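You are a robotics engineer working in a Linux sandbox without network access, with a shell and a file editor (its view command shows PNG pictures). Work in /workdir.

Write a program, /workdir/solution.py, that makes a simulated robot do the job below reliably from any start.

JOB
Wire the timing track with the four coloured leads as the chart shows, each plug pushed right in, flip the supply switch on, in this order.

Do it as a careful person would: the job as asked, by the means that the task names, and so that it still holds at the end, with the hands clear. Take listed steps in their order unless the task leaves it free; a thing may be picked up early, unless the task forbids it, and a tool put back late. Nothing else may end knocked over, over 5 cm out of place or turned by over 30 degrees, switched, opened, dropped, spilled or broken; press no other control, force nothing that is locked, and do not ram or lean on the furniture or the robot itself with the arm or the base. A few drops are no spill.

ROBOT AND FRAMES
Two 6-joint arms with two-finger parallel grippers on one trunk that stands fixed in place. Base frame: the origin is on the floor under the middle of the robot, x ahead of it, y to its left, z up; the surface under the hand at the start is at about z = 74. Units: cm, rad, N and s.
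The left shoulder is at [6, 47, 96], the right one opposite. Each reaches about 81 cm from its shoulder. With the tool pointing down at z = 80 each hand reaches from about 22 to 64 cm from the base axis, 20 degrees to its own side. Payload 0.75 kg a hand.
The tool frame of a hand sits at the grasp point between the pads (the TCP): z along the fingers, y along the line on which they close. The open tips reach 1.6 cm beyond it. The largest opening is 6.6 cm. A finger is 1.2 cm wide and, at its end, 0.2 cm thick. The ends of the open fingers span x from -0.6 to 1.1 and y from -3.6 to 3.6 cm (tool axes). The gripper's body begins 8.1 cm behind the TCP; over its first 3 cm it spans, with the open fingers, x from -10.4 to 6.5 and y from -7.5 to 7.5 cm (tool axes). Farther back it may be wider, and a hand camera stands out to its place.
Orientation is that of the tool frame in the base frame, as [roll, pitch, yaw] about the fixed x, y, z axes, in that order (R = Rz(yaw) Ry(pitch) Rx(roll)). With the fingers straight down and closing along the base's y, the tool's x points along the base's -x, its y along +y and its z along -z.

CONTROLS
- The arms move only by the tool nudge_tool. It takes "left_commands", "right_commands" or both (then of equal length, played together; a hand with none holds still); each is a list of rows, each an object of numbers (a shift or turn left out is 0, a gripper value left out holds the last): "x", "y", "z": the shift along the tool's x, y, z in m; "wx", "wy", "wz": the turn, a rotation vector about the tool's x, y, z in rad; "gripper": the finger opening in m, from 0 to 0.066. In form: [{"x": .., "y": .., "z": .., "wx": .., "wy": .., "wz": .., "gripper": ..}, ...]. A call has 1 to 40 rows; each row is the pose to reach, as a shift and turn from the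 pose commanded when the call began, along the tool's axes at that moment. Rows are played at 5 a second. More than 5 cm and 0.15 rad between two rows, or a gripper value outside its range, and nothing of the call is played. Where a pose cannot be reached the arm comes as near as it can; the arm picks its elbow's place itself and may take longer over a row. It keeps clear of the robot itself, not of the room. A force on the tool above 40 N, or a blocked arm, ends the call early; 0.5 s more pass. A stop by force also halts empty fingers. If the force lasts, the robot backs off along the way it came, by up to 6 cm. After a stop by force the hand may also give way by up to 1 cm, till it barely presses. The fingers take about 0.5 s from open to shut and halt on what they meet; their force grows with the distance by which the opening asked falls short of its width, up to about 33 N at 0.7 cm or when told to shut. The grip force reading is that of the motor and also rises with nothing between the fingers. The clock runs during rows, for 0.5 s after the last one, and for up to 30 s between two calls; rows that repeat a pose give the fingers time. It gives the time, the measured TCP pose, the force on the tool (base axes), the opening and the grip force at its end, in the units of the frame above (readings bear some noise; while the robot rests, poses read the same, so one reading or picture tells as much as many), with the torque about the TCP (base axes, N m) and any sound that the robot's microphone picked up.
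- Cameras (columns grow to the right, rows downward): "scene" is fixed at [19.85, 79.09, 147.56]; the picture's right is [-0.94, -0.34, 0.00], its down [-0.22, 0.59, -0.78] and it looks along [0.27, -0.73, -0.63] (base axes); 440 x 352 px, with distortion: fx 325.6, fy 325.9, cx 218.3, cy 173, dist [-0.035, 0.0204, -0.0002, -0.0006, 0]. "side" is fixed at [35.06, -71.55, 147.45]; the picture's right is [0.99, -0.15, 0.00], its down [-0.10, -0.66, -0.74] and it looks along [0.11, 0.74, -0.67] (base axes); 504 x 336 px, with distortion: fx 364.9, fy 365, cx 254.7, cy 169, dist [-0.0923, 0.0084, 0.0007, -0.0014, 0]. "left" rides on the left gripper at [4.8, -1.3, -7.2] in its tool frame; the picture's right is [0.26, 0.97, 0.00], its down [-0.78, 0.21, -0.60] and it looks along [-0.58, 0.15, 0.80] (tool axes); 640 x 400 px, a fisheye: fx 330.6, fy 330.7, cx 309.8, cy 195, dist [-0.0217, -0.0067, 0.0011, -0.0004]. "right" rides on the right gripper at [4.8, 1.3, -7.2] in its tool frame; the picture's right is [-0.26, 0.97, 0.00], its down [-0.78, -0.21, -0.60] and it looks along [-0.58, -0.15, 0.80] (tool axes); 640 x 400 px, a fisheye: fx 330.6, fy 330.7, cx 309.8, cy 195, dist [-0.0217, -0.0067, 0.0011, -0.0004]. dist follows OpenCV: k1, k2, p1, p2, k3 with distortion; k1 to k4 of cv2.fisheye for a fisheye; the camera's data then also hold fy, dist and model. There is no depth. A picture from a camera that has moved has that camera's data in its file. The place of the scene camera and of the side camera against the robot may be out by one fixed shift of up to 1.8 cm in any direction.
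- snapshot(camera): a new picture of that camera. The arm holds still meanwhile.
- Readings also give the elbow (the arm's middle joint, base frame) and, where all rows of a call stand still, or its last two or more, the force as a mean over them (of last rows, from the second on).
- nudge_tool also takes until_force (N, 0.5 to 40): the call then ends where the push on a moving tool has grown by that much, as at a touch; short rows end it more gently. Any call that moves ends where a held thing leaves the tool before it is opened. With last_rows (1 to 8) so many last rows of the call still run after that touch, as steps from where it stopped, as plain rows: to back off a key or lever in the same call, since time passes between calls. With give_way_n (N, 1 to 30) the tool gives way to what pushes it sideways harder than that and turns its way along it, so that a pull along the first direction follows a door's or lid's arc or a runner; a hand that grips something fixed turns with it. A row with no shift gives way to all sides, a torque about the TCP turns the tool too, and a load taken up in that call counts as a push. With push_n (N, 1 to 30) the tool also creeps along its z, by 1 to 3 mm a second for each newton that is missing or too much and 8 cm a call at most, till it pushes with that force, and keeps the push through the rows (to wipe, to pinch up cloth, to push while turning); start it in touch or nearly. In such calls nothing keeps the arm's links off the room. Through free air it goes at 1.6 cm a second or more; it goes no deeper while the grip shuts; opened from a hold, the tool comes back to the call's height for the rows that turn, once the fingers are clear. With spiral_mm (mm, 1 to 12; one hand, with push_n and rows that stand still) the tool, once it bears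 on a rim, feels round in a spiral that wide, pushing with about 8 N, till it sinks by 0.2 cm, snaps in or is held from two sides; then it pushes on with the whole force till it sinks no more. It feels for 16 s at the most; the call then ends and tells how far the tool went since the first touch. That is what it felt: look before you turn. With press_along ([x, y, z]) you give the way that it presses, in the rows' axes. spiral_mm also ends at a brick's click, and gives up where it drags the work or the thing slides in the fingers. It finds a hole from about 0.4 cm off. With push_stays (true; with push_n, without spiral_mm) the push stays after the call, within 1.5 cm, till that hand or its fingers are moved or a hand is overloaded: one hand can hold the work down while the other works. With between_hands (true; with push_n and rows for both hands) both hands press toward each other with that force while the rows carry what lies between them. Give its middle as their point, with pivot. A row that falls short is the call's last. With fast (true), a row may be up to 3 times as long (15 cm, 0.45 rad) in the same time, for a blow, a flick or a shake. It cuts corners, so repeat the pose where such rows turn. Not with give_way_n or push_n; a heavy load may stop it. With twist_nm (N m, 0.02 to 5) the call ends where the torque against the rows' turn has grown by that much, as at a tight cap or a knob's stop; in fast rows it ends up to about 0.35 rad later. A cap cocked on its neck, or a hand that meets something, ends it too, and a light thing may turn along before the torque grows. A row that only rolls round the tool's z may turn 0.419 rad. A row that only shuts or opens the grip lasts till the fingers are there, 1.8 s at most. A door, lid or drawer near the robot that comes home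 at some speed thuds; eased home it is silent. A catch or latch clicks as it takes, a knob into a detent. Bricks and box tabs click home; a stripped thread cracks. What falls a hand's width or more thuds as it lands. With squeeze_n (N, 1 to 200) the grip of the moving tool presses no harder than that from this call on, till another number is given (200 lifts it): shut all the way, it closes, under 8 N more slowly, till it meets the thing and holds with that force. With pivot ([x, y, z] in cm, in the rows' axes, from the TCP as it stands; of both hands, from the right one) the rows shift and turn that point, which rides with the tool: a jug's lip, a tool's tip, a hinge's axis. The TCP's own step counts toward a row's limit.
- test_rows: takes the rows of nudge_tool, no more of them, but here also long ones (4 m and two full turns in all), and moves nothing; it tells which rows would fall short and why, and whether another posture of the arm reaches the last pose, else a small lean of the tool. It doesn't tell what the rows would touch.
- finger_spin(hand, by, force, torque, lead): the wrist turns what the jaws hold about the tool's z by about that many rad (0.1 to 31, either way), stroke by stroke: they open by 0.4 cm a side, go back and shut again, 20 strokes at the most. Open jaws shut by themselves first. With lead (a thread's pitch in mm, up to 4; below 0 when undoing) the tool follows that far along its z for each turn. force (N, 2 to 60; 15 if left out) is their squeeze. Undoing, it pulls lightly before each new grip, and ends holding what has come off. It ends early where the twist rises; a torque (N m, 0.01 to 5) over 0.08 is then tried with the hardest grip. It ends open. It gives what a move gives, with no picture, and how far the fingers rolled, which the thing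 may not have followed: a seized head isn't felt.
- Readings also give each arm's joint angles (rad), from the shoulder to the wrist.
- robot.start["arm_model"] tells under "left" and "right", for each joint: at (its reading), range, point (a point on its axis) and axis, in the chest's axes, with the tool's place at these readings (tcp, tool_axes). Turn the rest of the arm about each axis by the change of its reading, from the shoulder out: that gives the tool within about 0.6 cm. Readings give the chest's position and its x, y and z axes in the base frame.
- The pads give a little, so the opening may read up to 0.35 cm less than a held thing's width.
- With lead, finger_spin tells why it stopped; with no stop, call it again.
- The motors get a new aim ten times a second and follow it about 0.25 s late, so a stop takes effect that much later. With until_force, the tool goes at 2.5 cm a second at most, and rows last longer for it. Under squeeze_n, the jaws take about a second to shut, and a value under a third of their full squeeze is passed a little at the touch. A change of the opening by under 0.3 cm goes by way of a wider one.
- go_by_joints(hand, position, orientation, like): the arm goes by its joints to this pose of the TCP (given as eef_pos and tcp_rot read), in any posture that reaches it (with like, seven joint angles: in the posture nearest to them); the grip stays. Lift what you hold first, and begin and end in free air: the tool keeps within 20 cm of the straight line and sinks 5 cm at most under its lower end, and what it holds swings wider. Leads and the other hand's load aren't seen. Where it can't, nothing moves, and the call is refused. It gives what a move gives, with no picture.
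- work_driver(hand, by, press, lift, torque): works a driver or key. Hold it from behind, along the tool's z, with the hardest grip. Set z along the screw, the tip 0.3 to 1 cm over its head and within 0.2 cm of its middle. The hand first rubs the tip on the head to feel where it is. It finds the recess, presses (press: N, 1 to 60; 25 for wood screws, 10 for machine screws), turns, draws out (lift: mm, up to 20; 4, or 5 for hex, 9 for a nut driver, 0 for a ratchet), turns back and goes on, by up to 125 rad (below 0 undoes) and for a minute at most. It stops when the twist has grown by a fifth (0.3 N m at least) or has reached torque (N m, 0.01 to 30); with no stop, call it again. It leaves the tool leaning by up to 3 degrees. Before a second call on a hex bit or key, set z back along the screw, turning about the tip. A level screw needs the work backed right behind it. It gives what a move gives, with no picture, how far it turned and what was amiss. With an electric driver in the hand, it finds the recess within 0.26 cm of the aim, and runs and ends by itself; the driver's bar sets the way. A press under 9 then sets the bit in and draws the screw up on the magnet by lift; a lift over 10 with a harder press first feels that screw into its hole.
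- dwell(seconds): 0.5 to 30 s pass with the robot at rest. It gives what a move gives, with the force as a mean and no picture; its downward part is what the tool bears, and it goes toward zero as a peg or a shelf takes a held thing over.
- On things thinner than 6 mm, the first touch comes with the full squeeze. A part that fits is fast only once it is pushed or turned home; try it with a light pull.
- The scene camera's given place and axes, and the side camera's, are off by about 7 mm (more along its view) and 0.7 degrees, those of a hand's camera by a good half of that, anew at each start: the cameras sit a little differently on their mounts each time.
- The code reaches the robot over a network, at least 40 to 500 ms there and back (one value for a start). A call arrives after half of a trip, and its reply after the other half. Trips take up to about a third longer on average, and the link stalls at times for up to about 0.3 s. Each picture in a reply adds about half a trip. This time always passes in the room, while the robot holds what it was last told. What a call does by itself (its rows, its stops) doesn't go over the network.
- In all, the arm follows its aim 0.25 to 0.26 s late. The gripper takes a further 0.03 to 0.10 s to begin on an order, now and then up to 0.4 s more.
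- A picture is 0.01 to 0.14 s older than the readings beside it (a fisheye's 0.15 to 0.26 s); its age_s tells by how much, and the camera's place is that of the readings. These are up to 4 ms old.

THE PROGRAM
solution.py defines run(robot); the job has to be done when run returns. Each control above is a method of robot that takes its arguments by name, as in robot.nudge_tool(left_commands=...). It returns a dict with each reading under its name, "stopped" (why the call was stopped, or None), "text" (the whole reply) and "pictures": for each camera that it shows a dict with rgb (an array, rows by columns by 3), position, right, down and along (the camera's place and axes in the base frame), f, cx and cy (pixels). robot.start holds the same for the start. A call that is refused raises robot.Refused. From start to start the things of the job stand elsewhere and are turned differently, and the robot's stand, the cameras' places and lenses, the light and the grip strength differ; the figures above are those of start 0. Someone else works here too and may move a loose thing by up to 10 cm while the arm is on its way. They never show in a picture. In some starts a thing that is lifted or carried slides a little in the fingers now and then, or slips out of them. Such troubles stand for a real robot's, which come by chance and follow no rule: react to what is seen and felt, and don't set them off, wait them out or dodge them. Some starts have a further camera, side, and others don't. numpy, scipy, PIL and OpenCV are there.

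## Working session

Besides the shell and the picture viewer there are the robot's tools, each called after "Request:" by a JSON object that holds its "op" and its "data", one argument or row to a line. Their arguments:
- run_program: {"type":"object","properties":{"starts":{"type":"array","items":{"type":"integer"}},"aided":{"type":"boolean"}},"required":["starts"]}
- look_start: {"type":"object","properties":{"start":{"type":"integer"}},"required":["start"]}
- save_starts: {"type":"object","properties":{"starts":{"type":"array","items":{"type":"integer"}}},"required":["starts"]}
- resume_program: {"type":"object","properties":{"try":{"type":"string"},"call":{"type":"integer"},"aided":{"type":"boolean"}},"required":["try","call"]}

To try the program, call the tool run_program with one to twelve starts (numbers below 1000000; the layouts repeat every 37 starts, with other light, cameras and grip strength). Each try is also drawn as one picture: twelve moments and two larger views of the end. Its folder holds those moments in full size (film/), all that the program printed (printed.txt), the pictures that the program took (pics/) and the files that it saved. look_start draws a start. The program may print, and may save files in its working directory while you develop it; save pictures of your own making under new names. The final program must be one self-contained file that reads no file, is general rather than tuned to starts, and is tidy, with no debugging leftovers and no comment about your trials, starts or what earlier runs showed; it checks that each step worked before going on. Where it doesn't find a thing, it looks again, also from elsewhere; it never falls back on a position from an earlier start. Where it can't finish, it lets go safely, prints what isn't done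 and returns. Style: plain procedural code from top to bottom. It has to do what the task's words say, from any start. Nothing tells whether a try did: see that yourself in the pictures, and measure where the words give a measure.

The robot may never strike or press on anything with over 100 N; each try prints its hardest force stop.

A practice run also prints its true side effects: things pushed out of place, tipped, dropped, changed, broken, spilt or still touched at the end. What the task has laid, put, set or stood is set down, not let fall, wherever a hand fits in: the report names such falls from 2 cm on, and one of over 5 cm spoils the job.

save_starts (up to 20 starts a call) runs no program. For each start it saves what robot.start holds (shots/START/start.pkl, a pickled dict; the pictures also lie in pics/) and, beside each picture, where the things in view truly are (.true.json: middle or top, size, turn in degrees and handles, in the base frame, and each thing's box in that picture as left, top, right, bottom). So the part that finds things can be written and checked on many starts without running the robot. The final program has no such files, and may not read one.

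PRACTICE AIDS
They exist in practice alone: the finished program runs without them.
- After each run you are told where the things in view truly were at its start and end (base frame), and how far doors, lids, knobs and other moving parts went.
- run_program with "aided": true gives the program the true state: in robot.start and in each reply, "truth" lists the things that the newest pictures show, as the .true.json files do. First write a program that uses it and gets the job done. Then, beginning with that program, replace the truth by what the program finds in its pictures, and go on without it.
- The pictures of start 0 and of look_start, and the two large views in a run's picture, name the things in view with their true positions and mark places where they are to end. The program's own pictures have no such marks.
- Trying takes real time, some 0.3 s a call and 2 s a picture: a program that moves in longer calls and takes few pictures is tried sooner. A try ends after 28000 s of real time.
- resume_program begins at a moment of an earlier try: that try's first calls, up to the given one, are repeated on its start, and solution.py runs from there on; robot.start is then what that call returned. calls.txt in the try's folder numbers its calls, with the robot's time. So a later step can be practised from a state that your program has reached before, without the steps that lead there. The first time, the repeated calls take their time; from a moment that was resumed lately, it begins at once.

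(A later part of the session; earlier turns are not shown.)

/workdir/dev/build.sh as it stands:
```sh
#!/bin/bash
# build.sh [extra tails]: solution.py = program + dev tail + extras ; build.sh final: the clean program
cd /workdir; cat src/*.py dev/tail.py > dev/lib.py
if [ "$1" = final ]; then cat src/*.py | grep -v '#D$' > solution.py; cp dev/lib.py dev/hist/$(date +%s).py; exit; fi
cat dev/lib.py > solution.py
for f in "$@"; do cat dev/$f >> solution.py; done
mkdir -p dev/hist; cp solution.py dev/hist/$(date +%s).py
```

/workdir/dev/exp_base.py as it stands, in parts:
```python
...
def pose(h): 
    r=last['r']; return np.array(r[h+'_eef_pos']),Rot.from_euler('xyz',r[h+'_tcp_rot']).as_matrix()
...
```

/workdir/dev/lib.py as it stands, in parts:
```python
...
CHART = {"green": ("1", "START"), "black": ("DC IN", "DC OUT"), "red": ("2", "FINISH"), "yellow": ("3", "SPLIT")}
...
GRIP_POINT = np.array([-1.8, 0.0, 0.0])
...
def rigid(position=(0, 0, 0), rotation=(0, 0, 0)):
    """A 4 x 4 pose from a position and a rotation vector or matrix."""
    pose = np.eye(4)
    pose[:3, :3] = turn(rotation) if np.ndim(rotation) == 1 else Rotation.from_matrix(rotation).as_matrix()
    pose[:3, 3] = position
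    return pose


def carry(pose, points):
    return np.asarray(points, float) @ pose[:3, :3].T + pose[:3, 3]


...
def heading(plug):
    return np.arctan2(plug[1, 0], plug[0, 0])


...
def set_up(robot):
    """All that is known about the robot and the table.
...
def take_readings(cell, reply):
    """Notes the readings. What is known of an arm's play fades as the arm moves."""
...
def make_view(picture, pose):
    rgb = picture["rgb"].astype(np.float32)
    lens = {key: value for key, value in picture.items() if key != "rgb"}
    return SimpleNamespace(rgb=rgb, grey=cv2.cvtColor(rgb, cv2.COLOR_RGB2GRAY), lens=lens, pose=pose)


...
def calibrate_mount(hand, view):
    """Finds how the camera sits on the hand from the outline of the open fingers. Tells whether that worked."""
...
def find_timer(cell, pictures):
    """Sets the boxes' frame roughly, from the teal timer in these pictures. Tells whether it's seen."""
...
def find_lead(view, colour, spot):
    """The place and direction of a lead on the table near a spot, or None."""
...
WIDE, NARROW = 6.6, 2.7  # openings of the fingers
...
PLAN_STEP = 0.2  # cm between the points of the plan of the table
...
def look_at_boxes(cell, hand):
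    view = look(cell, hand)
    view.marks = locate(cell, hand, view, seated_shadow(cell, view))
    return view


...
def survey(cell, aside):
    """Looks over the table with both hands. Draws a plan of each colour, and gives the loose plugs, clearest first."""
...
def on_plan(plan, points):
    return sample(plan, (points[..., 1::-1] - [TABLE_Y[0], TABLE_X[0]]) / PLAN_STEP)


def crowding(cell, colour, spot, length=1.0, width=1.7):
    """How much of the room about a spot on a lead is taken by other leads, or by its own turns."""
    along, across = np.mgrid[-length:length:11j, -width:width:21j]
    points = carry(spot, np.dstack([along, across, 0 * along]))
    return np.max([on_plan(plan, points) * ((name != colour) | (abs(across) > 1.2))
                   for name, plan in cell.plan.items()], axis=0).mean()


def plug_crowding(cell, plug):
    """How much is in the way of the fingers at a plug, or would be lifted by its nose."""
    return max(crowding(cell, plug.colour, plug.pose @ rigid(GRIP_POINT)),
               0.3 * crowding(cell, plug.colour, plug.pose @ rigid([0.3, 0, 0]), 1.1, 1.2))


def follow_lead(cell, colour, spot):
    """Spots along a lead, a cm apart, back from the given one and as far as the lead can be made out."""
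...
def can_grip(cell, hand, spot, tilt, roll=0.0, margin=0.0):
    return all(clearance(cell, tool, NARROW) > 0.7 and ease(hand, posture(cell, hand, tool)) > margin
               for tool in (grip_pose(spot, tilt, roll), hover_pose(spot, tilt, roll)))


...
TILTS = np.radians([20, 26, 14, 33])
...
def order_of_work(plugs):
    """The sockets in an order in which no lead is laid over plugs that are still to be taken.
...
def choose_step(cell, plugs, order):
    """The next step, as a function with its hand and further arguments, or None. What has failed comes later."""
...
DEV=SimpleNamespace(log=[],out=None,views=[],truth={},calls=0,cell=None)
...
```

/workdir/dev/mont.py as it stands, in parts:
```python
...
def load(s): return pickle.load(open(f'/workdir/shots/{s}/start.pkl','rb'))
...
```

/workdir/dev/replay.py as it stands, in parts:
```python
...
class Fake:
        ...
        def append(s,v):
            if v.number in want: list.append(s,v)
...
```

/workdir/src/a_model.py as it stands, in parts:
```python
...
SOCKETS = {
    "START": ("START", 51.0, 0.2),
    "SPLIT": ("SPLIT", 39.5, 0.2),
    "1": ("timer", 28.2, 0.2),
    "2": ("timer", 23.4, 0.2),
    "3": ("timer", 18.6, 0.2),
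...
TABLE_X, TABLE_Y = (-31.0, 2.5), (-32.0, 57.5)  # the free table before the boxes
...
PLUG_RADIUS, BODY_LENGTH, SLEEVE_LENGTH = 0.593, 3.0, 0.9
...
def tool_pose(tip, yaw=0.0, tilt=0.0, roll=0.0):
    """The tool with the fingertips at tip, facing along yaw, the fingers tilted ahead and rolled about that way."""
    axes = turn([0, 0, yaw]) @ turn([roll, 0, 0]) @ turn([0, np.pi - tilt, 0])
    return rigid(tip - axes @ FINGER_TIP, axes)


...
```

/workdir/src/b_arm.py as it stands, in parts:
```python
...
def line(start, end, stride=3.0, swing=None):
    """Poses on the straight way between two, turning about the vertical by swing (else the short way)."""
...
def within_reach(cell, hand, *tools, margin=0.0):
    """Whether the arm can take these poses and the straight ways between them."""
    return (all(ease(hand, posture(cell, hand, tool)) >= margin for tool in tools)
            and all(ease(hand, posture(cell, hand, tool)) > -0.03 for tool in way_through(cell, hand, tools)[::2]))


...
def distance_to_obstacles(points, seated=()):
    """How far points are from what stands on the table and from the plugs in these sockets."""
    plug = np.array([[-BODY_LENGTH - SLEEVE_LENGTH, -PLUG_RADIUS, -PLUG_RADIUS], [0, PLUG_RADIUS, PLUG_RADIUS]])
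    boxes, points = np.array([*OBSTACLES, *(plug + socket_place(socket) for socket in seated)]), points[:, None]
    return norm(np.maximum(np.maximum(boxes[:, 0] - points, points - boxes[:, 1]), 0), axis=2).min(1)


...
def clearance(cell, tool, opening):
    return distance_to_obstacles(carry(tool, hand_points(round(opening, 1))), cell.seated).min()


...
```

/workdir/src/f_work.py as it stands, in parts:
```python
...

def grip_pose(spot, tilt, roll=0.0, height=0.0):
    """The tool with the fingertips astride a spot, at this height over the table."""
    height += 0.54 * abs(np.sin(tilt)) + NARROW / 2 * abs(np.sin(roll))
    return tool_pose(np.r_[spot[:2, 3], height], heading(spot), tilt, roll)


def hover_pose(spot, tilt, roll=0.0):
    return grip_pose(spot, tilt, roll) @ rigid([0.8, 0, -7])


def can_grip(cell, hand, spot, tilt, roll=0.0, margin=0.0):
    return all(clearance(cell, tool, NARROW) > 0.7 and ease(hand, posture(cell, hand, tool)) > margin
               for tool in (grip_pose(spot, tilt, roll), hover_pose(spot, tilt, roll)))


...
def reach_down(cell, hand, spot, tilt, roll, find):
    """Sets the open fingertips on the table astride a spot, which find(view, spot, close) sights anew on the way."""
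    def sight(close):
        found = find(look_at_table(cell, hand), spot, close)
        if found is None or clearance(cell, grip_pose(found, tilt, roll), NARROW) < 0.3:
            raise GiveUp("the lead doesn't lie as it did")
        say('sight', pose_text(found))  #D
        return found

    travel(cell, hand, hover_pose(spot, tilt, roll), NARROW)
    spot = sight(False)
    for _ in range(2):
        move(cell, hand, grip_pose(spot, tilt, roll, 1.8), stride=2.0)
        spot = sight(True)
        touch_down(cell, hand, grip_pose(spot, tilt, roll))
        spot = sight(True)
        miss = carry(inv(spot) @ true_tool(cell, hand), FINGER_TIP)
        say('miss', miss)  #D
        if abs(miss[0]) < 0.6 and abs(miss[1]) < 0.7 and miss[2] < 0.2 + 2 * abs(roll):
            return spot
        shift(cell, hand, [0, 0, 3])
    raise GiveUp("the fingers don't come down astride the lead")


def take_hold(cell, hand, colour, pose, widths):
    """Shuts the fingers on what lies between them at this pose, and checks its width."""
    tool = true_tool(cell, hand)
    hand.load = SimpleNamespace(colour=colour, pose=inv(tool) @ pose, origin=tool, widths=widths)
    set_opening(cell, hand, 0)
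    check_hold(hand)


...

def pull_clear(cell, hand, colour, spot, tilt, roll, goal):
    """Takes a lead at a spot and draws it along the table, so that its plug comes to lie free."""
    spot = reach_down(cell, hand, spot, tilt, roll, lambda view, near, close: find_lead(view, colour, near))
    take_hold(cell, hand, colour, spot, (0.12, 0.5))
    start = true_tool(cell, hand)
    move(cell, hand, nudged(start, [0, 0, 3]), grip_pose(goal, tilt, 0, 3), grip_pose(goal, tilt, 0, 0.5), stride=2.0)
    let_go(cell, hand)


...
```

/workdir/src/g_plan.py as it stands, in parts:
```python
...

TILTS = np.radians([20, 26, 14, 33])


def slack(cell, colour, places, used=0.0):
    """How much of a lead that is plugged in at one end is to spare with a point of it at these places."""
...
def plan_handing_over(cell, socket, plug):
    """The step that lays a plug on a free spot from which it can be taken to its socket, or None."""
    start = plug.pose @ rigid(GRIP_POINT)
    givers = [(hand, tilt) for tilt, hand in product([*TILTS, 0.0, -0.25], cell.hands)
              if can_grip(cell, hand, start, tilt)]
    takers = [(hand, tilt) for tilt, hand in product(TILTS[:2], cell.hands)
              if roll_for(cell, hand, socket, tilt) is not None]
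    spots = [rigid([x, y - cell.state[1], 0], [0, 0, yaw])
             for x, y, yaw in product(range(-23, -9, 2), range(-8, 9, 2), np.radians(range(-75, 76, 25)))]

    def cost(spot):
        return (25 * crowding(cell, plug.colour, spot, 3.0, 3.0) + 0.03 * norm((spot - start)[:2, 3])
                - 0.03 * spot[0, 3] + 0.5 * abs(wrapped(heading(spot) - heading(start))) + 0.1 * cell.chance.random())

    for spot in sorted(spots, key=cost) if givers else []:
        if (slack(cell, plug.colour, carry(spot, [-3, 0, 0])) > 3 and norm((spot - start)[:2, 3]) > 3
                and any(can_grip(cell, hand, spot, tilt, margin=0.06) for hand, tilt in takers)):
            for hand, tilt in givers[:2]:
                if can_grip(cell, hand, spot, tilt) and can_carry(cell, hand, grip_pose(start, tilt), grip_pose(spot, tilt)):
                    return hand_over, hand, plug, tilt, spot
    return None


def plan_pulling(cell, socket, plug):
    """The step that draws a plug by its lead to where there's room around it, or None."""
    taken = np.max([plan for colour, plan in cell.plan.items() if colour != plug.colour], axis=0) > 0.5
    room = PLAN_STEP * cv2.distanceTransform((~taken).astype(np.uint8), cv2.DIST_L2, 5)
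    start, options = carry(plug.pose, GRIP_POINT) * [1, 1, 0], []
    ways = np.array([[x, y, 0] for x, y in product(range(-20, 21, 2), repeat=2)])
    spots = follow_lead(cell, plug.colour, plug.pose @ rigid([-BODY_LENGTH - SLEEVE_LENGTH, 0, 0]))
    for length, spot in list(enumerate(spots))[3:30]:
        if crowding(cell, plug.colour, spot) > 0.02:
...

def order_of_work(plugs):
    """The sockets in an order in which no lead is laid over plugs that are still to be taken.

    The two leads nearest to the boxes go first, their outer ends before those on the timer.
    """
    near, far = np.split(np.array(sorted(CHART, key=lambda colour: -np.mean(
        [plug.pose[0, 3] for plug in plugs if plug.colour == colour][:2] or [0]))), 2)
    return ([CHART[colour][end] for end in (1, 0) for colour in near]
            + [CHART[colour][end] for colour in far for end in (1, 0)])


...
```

```bash
cd /workdir/dev && cat > names.py <<'E'
"""undefined and unused global names in solution.py"""
import dis,builtins,importlib.util,types
sp=importlib.util.spec_from_file_location('m','/workdir/solution.py'); m=importlib.util.module_from_spec(sp); sp.loader.exec_module(m)
used=set()
def go(c):
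    for i in dis.get_instructions(c):
        if i.opname in('LOAD_GLOBAL','LOAD_NAME'):
            used.add(i.argval)
            if not hasattr(m,i.argval) and not hasattr(builtins,i.argval): print('undefined',i.argval,c.co_name)
    for k in c.co_consts:
        if isinstance(k,types.CodeType): go(k)
go(compile(open('/workdir/solution.py').read(),'s','exec'))
print('unused',[n for n in vars(m) if n not in used and n[0]!='_' and n not in('run','main')])
E
python3 names.py; cat > loose.py <<'E'
"""loose.py RUN: plays a log under the current code, whatever its calls were; gives the cell at survey ends"""
import sys,pickle,time,re; sys.path.insert(0,'/workdir/dev')
import lib; from lib import *
def surveys(run,upto=9999):
    L=pickle.load(open(f'/workdir/runs/{run}/log.pkl','rb')); st=L[0][2]
    tr=open(f'/workdir/runs/{run}/trace.txt').read().split('\n')
    ends=sorted({int(l.split()[0]) for l in tr if ' plug ' in l or 'STEP' in l})
    got={int(l.split()[0]):re.search('RESULT (.*) (left|right)',l)[1] for l in tr if 'RESULT' in l and l.endswith('True')}
    cell=set_up(SimpleNamespace(start=st)); find_timer(cell,st['pictures'].values())
    for h in cell.hands: calibrate_mount(h,make_view(st['pictures'][h.name],None))
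    snaps=[]
    for i,l in enumerate(L[:upto+1]):
        if i in got: cell.seated[got[i]]=[c for c in CHART if got[i] in CHART[c]][0]
        if l[0] in('nudge_tool','go_by_joints'): take_readings(cell,l[2]); last=l[2]
        if l[0]=='snapshot' and l[1]['camera'] in('left','right'):
            snaps.append((l[1]['camera'],last,l[2]))
            if len(snaps)<=4: cell.robot.snapshot=lambda camera:l[2]; look_at_boxes(cell,cell.hands[l[1]['camera']=='right'])
        if i in ends:
            Q=snaps[-4:]
            def tv(cell,hand,*a):
                q=[q for q in Q if q[0]==hand.name][0]; Q[:]=[x for x in Q if x is not q]; take_readings(cell,q[1]); cell.robot.snapshot=lambda camera:q[2]
            lib.travel=tv; DEV.calls=i
            yield i,cell,(lambda:survey(cell,0))
if __name__=='__main__':
    order=None
    for i,cell,sv in surveys(sys.argv[1]):
        DEV.out=None; t=time.time(); plugs=sv(); order=order or order_of_work(plugs); t1=time.time(); DEV.out=sys.stdout
        print(i,*[f'{p.colour[0]}{p.pose[:2,3].round(0)}{plug_crowding(cell,p):.2f}' for p in plugs]); choose_step(cell,plugs,order); print('   t %.1f %.1f'%(t1-t,time.time()-t1))
    print(order)
E
python3 loose.py 009_start0; python3 loose.py 009_start26
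```

```text
unused []
22 r[-7. 42.]0.12 b[-22.  54.]0.00 y[-26.  36.]0.01 b[-19.   2.]0.00 r[ -6. -12.]0.00 y[-24. -16.]0.00 g[-15.  51.]0.00 g[-9. -2.]0.06 b[ 1. 32.]0.00
 22 STEP FINISH plug_in right 0.35 FINISH 0.00
   t 0.4 0.4
56 r[ -6. -11.]0.00 b[-22.  54.]0.00 r[-6. 41.]0.00 b[-19.   2.]0.00 y[-26.  36.]0.01 y[-24. -16.]0.00 g[-11.   7.]0.00 b[  1. -12.]0.00 b[ 1. 32.]0.00
 56 STEP FINISH plug_in right 0.35 FINISH 0.00
   t 0.4 0.4
22 r[ -7. -13.]0.00 r[-5. 36.]0.01 b[-13.  36.]0.00 y[-26.  -9.]0.00 y[-25.  44.]0.01 g[-10.   3.]0.02 g[ 1. 54.]0.02 b[-14. -18.]0.03 b[-1. 17.]0.00
 22 STEP FINISH plug_in right 0.35 FINISH 0.00
   t 0.5 3.1
59 y[-25.  -8.]0.00 r[-5. 36.]0.00 y[-24.  44.]0.00 r[ -7. -13.]0.00 g[-9.  4.]0.00 g[ 1. 54.]0.03 b[-13.  36.]0.00 b[-13. -18.]0.00
 59 STEP FINISH plug_in right 0.35 FINISH 0.00
   t 0.5 3.1
97 y[-25.  -9.]0.00 r[-6. 30.]0.01 y[-25.  44.]0.01 g[ 1. 54.]0.03 b[-13.  35.]0.00 b[-14. -18.]0.00 g[-12.   2.]0.22
 97 STEP START pull_clear left [-2.89 21.62  0.2 ] ypr [66.3  0.   0. ] 0.30 -0.25 [-22.89  11.62   0.2 ] ypr [66.3  0.   0. ]
   t 0.4 2.7
121 y[-26.  -9.]0.00 y[-25.  44.]0.00 b[-13.  36.]0.00 r[-6. 31.]0.01 g[ 1. 54.]0.02 b[-14. -18.]0.10 g[-12.   2.]0.21 b[-2. 10.]0.01 b[-1. 17.]0.00
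121 STEP START pull_clear left [-2.12 32.47  0.2 ] ypr [-104.9    0.     0. ] 0.10 0.25 [-18.12  24.47   0.2 ] ypr [-104.9    0.     0. ]
   t 0.4 1.8
146 y[-26.  -9.]0.00 r[-6. 30.]0.01 y[-25.  44.]0.01 b[-14. -18.]0.10 g[ 1. 54.]0.03 b[-13.  35.]0.00 g[-12.   3.]0.18 b[-2. 10.]0.01 b[-1.  3.]0.00
146 STEP 1 pull_clear left [-4.36 19.72  0.2 ] ypr [43.6  0.   0. ] 0.30 0.00 [-24.36  37.72   0.2 ] ypr [43.6  0.   0. ]
   t 0.5 0.3
170 y[-26.  -9.]0.00 r[-6. 30.]0.00 y[-25.  44.]0.02 b[-14. -18.]0.06 g[ 1. 54.]0.03 b[-13.  36.]0.00 g[-12.   3.]0.16 b[-0. 10.]0.03
170 STEP 1 pull_clear left [-5.   19.07  0.2 ] ypr [-121.5    0.     0. ] 0.10 0.25 [-25.    37.07   0.2 ] ypr [-121.5    0.     0. ]
   t 0.4 0.4
196 y[-26.  -9.]0.00 r[-6. 31.]0.01 b[-13.  36.]0.00 y[-25.  44.]0.01 b[-14. -18.]0.04 g[ 1. 54.]0.02 g[-12.   2.]0.17 b[1. 9.]0.01
196 STEP START pull_clear left [-2.78 21.76  0.2 ] ypr [66.7  0.   0. ] 0.30 -0.25 [-22.78  11.76   0.2 ] ypr [66.7  0.   0. ]
   t 0.4 2.8
['START', 'FINISH', '1', '2', 'DC OUT', 'DC IN', 'SPLIT', '3']Traceback (most recent call last):
  File "/workdir/dev/loose.py", line 27, in <module>
    DEV.out=None; t=time.time(); plugs=sv(); order=order or order_of_work(plugs); t1=time.time(); DEV.out=sys.stdout
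                                       ~~^^
  File "/workdir/dev/loose.py", line 23, in <lambda>
    yield i,cell,(lambda:survey(cell,0))
                         ~~~~~~^^^^^^^^
  File "/workdir/dev/lib.py", line 1012, in survey
    travel(cell, hand, tool_pose(tip, -hand.side * (0.26 + 0.02 * aside), tilt), WIDE)
    ~~~~~~^^^^^^^^^^^^^^^^^^^^^^^^^^^^^^^^^^^^^^^^^^^^^^^^^^^^^^^^^^^^^^^^^^^^^^^^^^^^
  File "/workdir/dev/loose.py", line 21, in tv
    q=[q for q in Q if q[0]==hand.name][0]; Q[:]=[x for x in Q if x is not q]; take_readings(cell,q[1]); cell.robot.snapshot=lambda camera:q[2]
      ~~~~~~~~~~~~~~~~~~~~~~~~~~~~~~~~~^^^
IndexError: list index out of range
```

```bash
cd /workdir/dev && sed -i "s/if ' plug ' in l or/if 'crowd' in l or/" loose.py && cat > t6.py <<'E'
import lib; from lib import *; from mont import *; import json
from scipy.interpolate import CubicSpline
for s in range(37):
    st=load(s); cell=set_up(SimpleNamespace(start=st))
    T={(t['name'],tuple(t['centre'])):t for c in st['pictures'] for t in json.load(open(f'../shots/{s}/pics/000_{c}.true.json'))['things']}.values()
    sw=[t for t in T if 'switch' in t['name']][0]['centre']; O=np.array([sw[0]-4.1,sw[1],74]); cell.state[:3]=O
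    for c in CHART:
        P=sorted([t for t in T if t['name']==c+' plug'],key=lambda t:t['centre'][1]); M=[t for t in T if t['name']==c+' lead']
        if len(P)<2: continue
        poses=[rigid(t['centre']-O,[0,0,np.radians(t['yaw']+k)])@rigid([1.25,0,0]) for t,k in zip(P,(-90,90))]
        tails=[carry(p,[-3.9,0,0]) for p in poses]; m=M[0]['centre']-O
        cs=CubicSpline([tails[0][1],m[1],tails[1][1]],[tails[0][0],m[0],tails[1][0]],bc_type=[(1,1/np.tan(heading(p))) for p in poses])
        for p,t,sg in zip(poses,tails,(1,-1)):
            if any(can_grip(cell,h,p@rigid(GRIP_POINT),ti) for h in cell.hands for ti in (*TILTS,0,-.25)): continue
            row=[]
            for opts in (list(product((0,.25,-.25),(.1,.3),(0,))),list(product((0,),(.1,.3,.55),(0,.5,-.5,.75,-.75))),list(product((0,.2,-.2),(.1,.55),(0,.6,-.6)))):
                for L in range(2,40):
                    y=t[1]+sg*L; spot=rigid([cs(y),y,.2],[0,0,np.arctan2(1,cs(y,1))])
                    if any(can_grip(cell,h,spot@rigid(rotation=[0,0,a+k]),ti,r) for r,ti,k in opts for a in(0,np.pi) for h in cell.hands): break
                row.append(L)
            print(s,c,carry(p,GRIP_POINT).round(1),'%.0f'%np.degrees(heading(p)),row)
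E
time python3 t6.py
```

```text
3 green [-2.1 -5.3  0.6] -80 [3, 2, 2]
4 green [-2.  45.9  0.6] 81 [2, 2, 2]
6 green [ -0.4 -15.5   0.6] -83 [3, 2, 2]
6 green [-3.6 33.9  0.6] 88 [2, 2, 2]
9 green [-1.1 49.7  0.6] 84 [2, 2, 2]
10 green [-2.1 50.5  0.6] 81 [2, 2, 2]
12 green [-0.9 36.   0.6] 88 [20, 2, 2]
13 green [-4.2  0.9  0.6] -84 [2, 2, 2]
14 green [-3.9 -2.5  0.6] -79 [2, 2, 2]
16 green [-2.6 51.8  0.6] 84 [2, 2, 2]
17 green [-2.7 -2.7  0.6] -80 [2, 2, 2]
17 red [-0.4 50.8  0.6] 79 [2, 2, 2]
18 green [-4.   0.7  0.6] -99 [2, 2, 2]
19 green [-2.8 -1.8  0.6] -99 [11, 9, 2]
19 red [ 0.6 33.9  0.6] 56 [4, 2, 2]
20 green [-1.2 51.8  0.6] 71 [2, 2, 2]
21 green [  0.  -11.3   0.6] -84 [13, 3, 2]
23 red [-1.5 44.9  0.6] 85 [2, 2, 2]
24 green [ 0.2 44.   0.6] 79 [5, 8, 2]
25 green [-1.5  2.7  0.6] -87 [28, 4, 2]
25 green [-2.  52.2  0.6] 89 [2, 2, 2]
25 red [-4.4 33.5  0.6] 91 [2, 2, 2]
26 green [ 0.6 52.8  0.6] 80 [12, 3, 3]
27 green [-0.1 41.9  0.6] 85 [29, 7, 3]
29 red [-3.  -3.7  0.6] -86 [2, 2, 2]
32 green [-2.4 -5.2  0.6] -81 [2, 2, 2]
33 green [-2.4 36.8  0.6] 78 [2, 2, 2]
34 green [-2.9 -0.1  0.6] -91 [2, 2, 2]
34 green [-1.6 49.4  0.6] 89 [2, 2, 2]
36 green [-1.8 44.9  0.6] 84 [2, 2, 2]
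real	0m20.400s
user	0m18.688s
sys	0m1.684s
```

```bash
cd /workdir && python3 - <<'E'
s=open('src/f_work.py').read()
for a,b in [("def grip_pose(spot, tilt, roll=0.0, height=0.0):","def grip_pose(spot, tilt, height=0.0):"),
('''    height += 0.54 * abs(np.sin(tilt)) + NARROW / 2 * abs(np.sin(roll))
    return tool_pose(np.r_[spot[:2, 3], height], heading(spot), tilt, roll)''','''    return tool_pose(np.r_[spot[:2, 3], height + 0.54 * abs(np.sin(tilt))], heading(spot), tilt)'''),
("def hover_pose(spot, tilt, roll=0.0):","def hover_pose(spot, tilt):"),("spot, tilt, roll=0.0, margin","spot, tilt, margin"),
("spot, tilt, roll","spot, tilt"),("found, tilt, roll","found, tilt"),("0.2 + 2 * abs(roll)","0.1 + 0.6 * abs(tilt)"),("goal, tilt, 0, ","goal, tilt, ")]:
    assert a in s,a; s=s.replace(a,b)
a=s.index('def pull_clear'); b=s.index('    take_hold(cell, hand, colour, spot')
s=s[:a]+'''def pull_clear(cell, hand, colour, spot, tilt, skew, goal):
    """Takes a lead at a spot, with the hand askew to it, and draws it along so that its plug comes to lie free."""
    def find(view, near, _):
        found = find_lead(view, colour, near @ inv(skew))
        return None if found is None else found @ skew

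    spot = reach_down(cell, hand, spot @ skew, tilt, find)
'''+s[b:]
open('src/f_work.py','w').write(s)
s=open('src/g_plan.py').read()
a=s.index('def plan_pulling'); b=s.index('def order_of_work')
s=s[:a]+'''def lead_grips(cell, spot):
    """The ways in which a hand can take a lead at a spot, the squarest first. Askew, it leans away from the boxes."""
    for (yaw, tilt), way, about, hand in product(LEAD_GRIPS, (1, -1), (0, np.pi), cell.hands):
        skew = rigid(rotation=[0, 0, way * yaw + about]) @ rigid([0.8 * tilt, 0, 0])
        if (yaw or way > 0) and can_grip(cell, hand, spot @ skew, tilt):
            yield hand, tilt, skew


def plan_pulling(cell, socket, plug):
    """The step that draws a plug by its lead to where there's room around it, or None."""
    taken = np.max([plan for colour, plan in cell.plan.items() if colour != plug.colour], axis=0) > 0.5
    room = PLAN_STEP * cv2.distanceTransform((~taken).astype(np.uint8), cv2.DIST_L2, 5)
    start, options = carry(plug.pose, GRIP_POINT) * [1, 1, 0], []
    ways = np.array([[x, y, 0] for x, y in product(range(-20, 21, 2), repeat=2)])
    spots = follow_lead(cell, plug.colour, plug.pose @ rigid([-BODY_LENGTH - SLEEVE_LENGTH, 0, 0]))
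    for length, spot in list(enumerate(spots))[3:30]:
        if crowding(cell, plug.colour, spot, 1.4) > 0.02:
            continue
        goals, trailing = spot[:3, 3] + ways, start + 0 * ways
        for part in np.linspace(0.1, 1, 10):
            lead = spot[:3, 3] + part * ways - trailing
            trailing = trailing + lead * np.maximum(1 - (length + 2) / (norm(lead, axis=1) + 1e-6), 0)[:, None]
        costs = (0.03 * norm(ways, axis=1) + 0.04 * length + 0.02 * abs(trailing[:, 1] - SOCKETS[socket][1])
                 - 0.5 * np.minimum(on_plan(room, trailing[None])[0], 4)
                 - 0.5 * np.minimum(distance_to_obstacles(trailing, cell.seated), 6)
                 + np.maximum(lead[:, 0] / (norm(lead, axis=1) + 1e-6), 0) + 0.2 * cell.chance.random(len(ways)))
        good = ((goals[:, 0] > TABLE_X[0] + 4) & (goals[:, 0] < -7) & (goals[:, 1] < TABLE_Y[1] - 5)
                & (norm(trailing - start, axis=1) > 3) & (slack(cell, plug.colour, goals, length) > 3))
        if good.any():
            options.append((costs[good].min(), spot, goals[good][np.argsort(costs[good])[:6]]))
    for _, spot, places in sorted(options, key=lambda option: option[0]):
        for hand, tilt, skew in lead_grips(cell, spot):
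            for goal in (rigid(place, (spot @ skew)[:3, :3]) for place in places):
                ends = grip_pose(spot @ skew, tilt, 3), grip_pose(goal, tilt, 3)
                if (can_grip(cell, hand, goal, tilt) and within_reach(cell, hand, *ends)
                        and all(clearance(cell, tool, 0.4) > 0.5 for tool in line(*ends))):
                    return pull_clear, hand, plug.colour, spot, tilt, skew, goal
    return None


'''+s[b:]
s=s.replace('''14, 33])
''','''14, 33])
LEAD_GRIPS = [(0.0, 0.1), (0.0, 0.3), (0.5, 0.3), (0.5, 0.55), (0.75, 0.55)]  # turn against the lead, tilt
''')
open('src/g_plan.py','w').write(s)
E
dev/build.sh; cd dev; python3 names.py; python3 loose.py 009_start26 | grep -E "STEP| t "; python3 loose.py 009_start0 | grep -E "STEP"; grep -n roll ../src/f_work.py | head -3
```

```text
unused []
 22 STEP FINISH plug_in right 0.35 FINISH 0.00
   t 0.5 1.0
 59 STEP FINISH plug_in right 0.35 FINISH 0.00
   t 0.5 1.0
 97 STEP START pull_clear left [-2.89 21.62  0.2 ] ypr [66.3  0.   0. ] 0.55 [ 0.39 -0.21  0.  ] ypr [-28.6   0.    0. ] [-22.89  15.62   0.2 ] ypr [37.6  0.   0. ]
   t 0.4 0.8
121 STEP START pull_clear left [-2.12 32.47  0.2 ] ypr [75.1  0.   0. ] 0.30 [-0.21 -0.12  0.  ] ypr [-151.4    0.     0. ] [-20.12  32.47   0.2 ] ypr [-76.3   0.    0. ]
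   t 0.5 0.7
146 STEP 1 pull_clear left [-4.36 19.72  0.2 ] ypr [-136.4    0.     0. ] 0.30 [-0.24  0.    0.  ] ypr [180.   0.   0.] [-24.36  37.72   0.2 ] ypr [43.6  0.   0. ]
   t 0.5 0.3
170 STEP 1 pull_clear left [-4.32 19.8   0.2 ] ypr [-133.    0.    0.] 0.30 [-0.24  0.    0.  ] ypr [180.   0.   0.] [-24.32  37.8    0.2 ] ypr [47.  0.  0.]
   t 0.4 0.4
196 STEP START pull_clear left [-2.38 22.67  0.2 ] ypr [75.2  0.   0. ] 0.55 [ 0.32 -0.3   0.  ] ypr [-43.   0.   0.] [-20.38  12.67   0.2 ] ypr [32.3  0.   0. ]
   t 0.4 0.8
 22 STEP FINISH plug_in right 0.35 FINISH 0.00
 56 STEP FINISH plug_in right 0.35 FINISH 0.00
100 STEP FINISH hand_over right 0.35 [-15.     5.11   0.  ] ypr [-75.   0.   0.]
135 STEP 2 pull_clear left [-6.38 24.74  0.2 ] ypr [88.5  0.   0. ] 0.10 [0.08 0.   0.  ] ypr [0. 0. 0.] [-8.38 20.74  0.2 ] ypr [88.5  0.   0. ]
183 STEP 2 hand_over left 0.00 [-17.    15.11   0.  ] ypr [50.  0.  0.]
225 STEP 2 pull_clear left [-5.96 22.61  0.2 ] ypr [91.9  0.   0. ] 0.10 [0.08 0.   0.  ] ypr [0. 0. 0.] [-9.96 18.61  0.2 ] ypr [91.9  0.   0. ]
249 STEP 1 pull_clear left [-13.18  17.19   0.2 ] ypr [-71.5   0.    0. ] 0.10 [0.08 0.   0.  ] ypr [0. 0. 0.] [-17.18  25.19   0.2 ] ypr [-71.5   0.    0. ]
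276 STEP 1 pull_clear left [-13.29  16.97   0.2 ] ypr [-70.3   0.    0. ] 0.10 [0.08 0.   0.  ] ypr [0. 0. 0.] [-15.29  26.97   0.2 ] ypr [-70.3   0.    0. ]
322 STEP 2 hand_over left 0.00 [-19.    19.11   0.  ] ypr [75.  0.  0.]
349 STEP 2 pull_clear left [-10.54  22.42   0.2 ] ypr [107.2   0.    0. ] 0.10 [-0.08  0.    0.  ] ypr [180.   0.   0.] [-24.54  16.42   0.2 ] ypr [-72.8   0.    0. ]
379 STEP 2 plug_in left 0.24 2 -0.00
141:def socket_pose(socket, tilt, roll, back=0.0):
143:    tip = socket_place(socket) + turn([roll, 0, 0]) @ (GRIP_POINT - [back, 0, 0.45])
144:    return tool_pose(tip, 0.0, tilt, roll)
```

```bash
cd /workdir; ls; ls runs; wc -l src/*.py solution.py; cat dev/build.sh; cat dev/tr
```

```text
dev
pics
runs
shots
solution.py
src
start0
view
003_start0
004_start0
005_start0
006_start0
007_start0
008_start0
009_start0
009_start26
010_start5
   193 src/a_model.py
   291 src/b_arm.py
   305 src/c_see.py
   140 src/d_plugs.py
   145 src/e_look.py
   238 src/f_work.py
   158 src/g_plan.py
    31 src/h_switch.py
  1542 solution.py
  3043 total
#!/bin/bash
# build.sh [extra tails]: solution.py = program + dev tail + extras ; build.sh final: the clean program
cd /workdir; cat src/*.py dev/tail.py > dev/lib.py
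if [ "$1" = final ]; then cat src/*.py | grep -v '#D$' > solution.py; cp dev/lib.py dev/hist/$(date +%s).py; exit; fi
cat dev/lib.py > solution.py
for f in "$@"; do cat dev/$f >> solution.py; done
mkdir -p dev/hist; cp solution.py dev/hist/$(date +%s).py
#!/bin/bash
# tr RUNPREFIX from to [grep]
awk -v a=$2 -v b=$3 '$1+0>=a && $1+0<=b' /workdir/runs/$1/trace.txt | grep -E "${4:-.}" | sed -E 's/ +/ /g; s/\[ /[/g; s/ \]/]/g' | cut -c1-190
```

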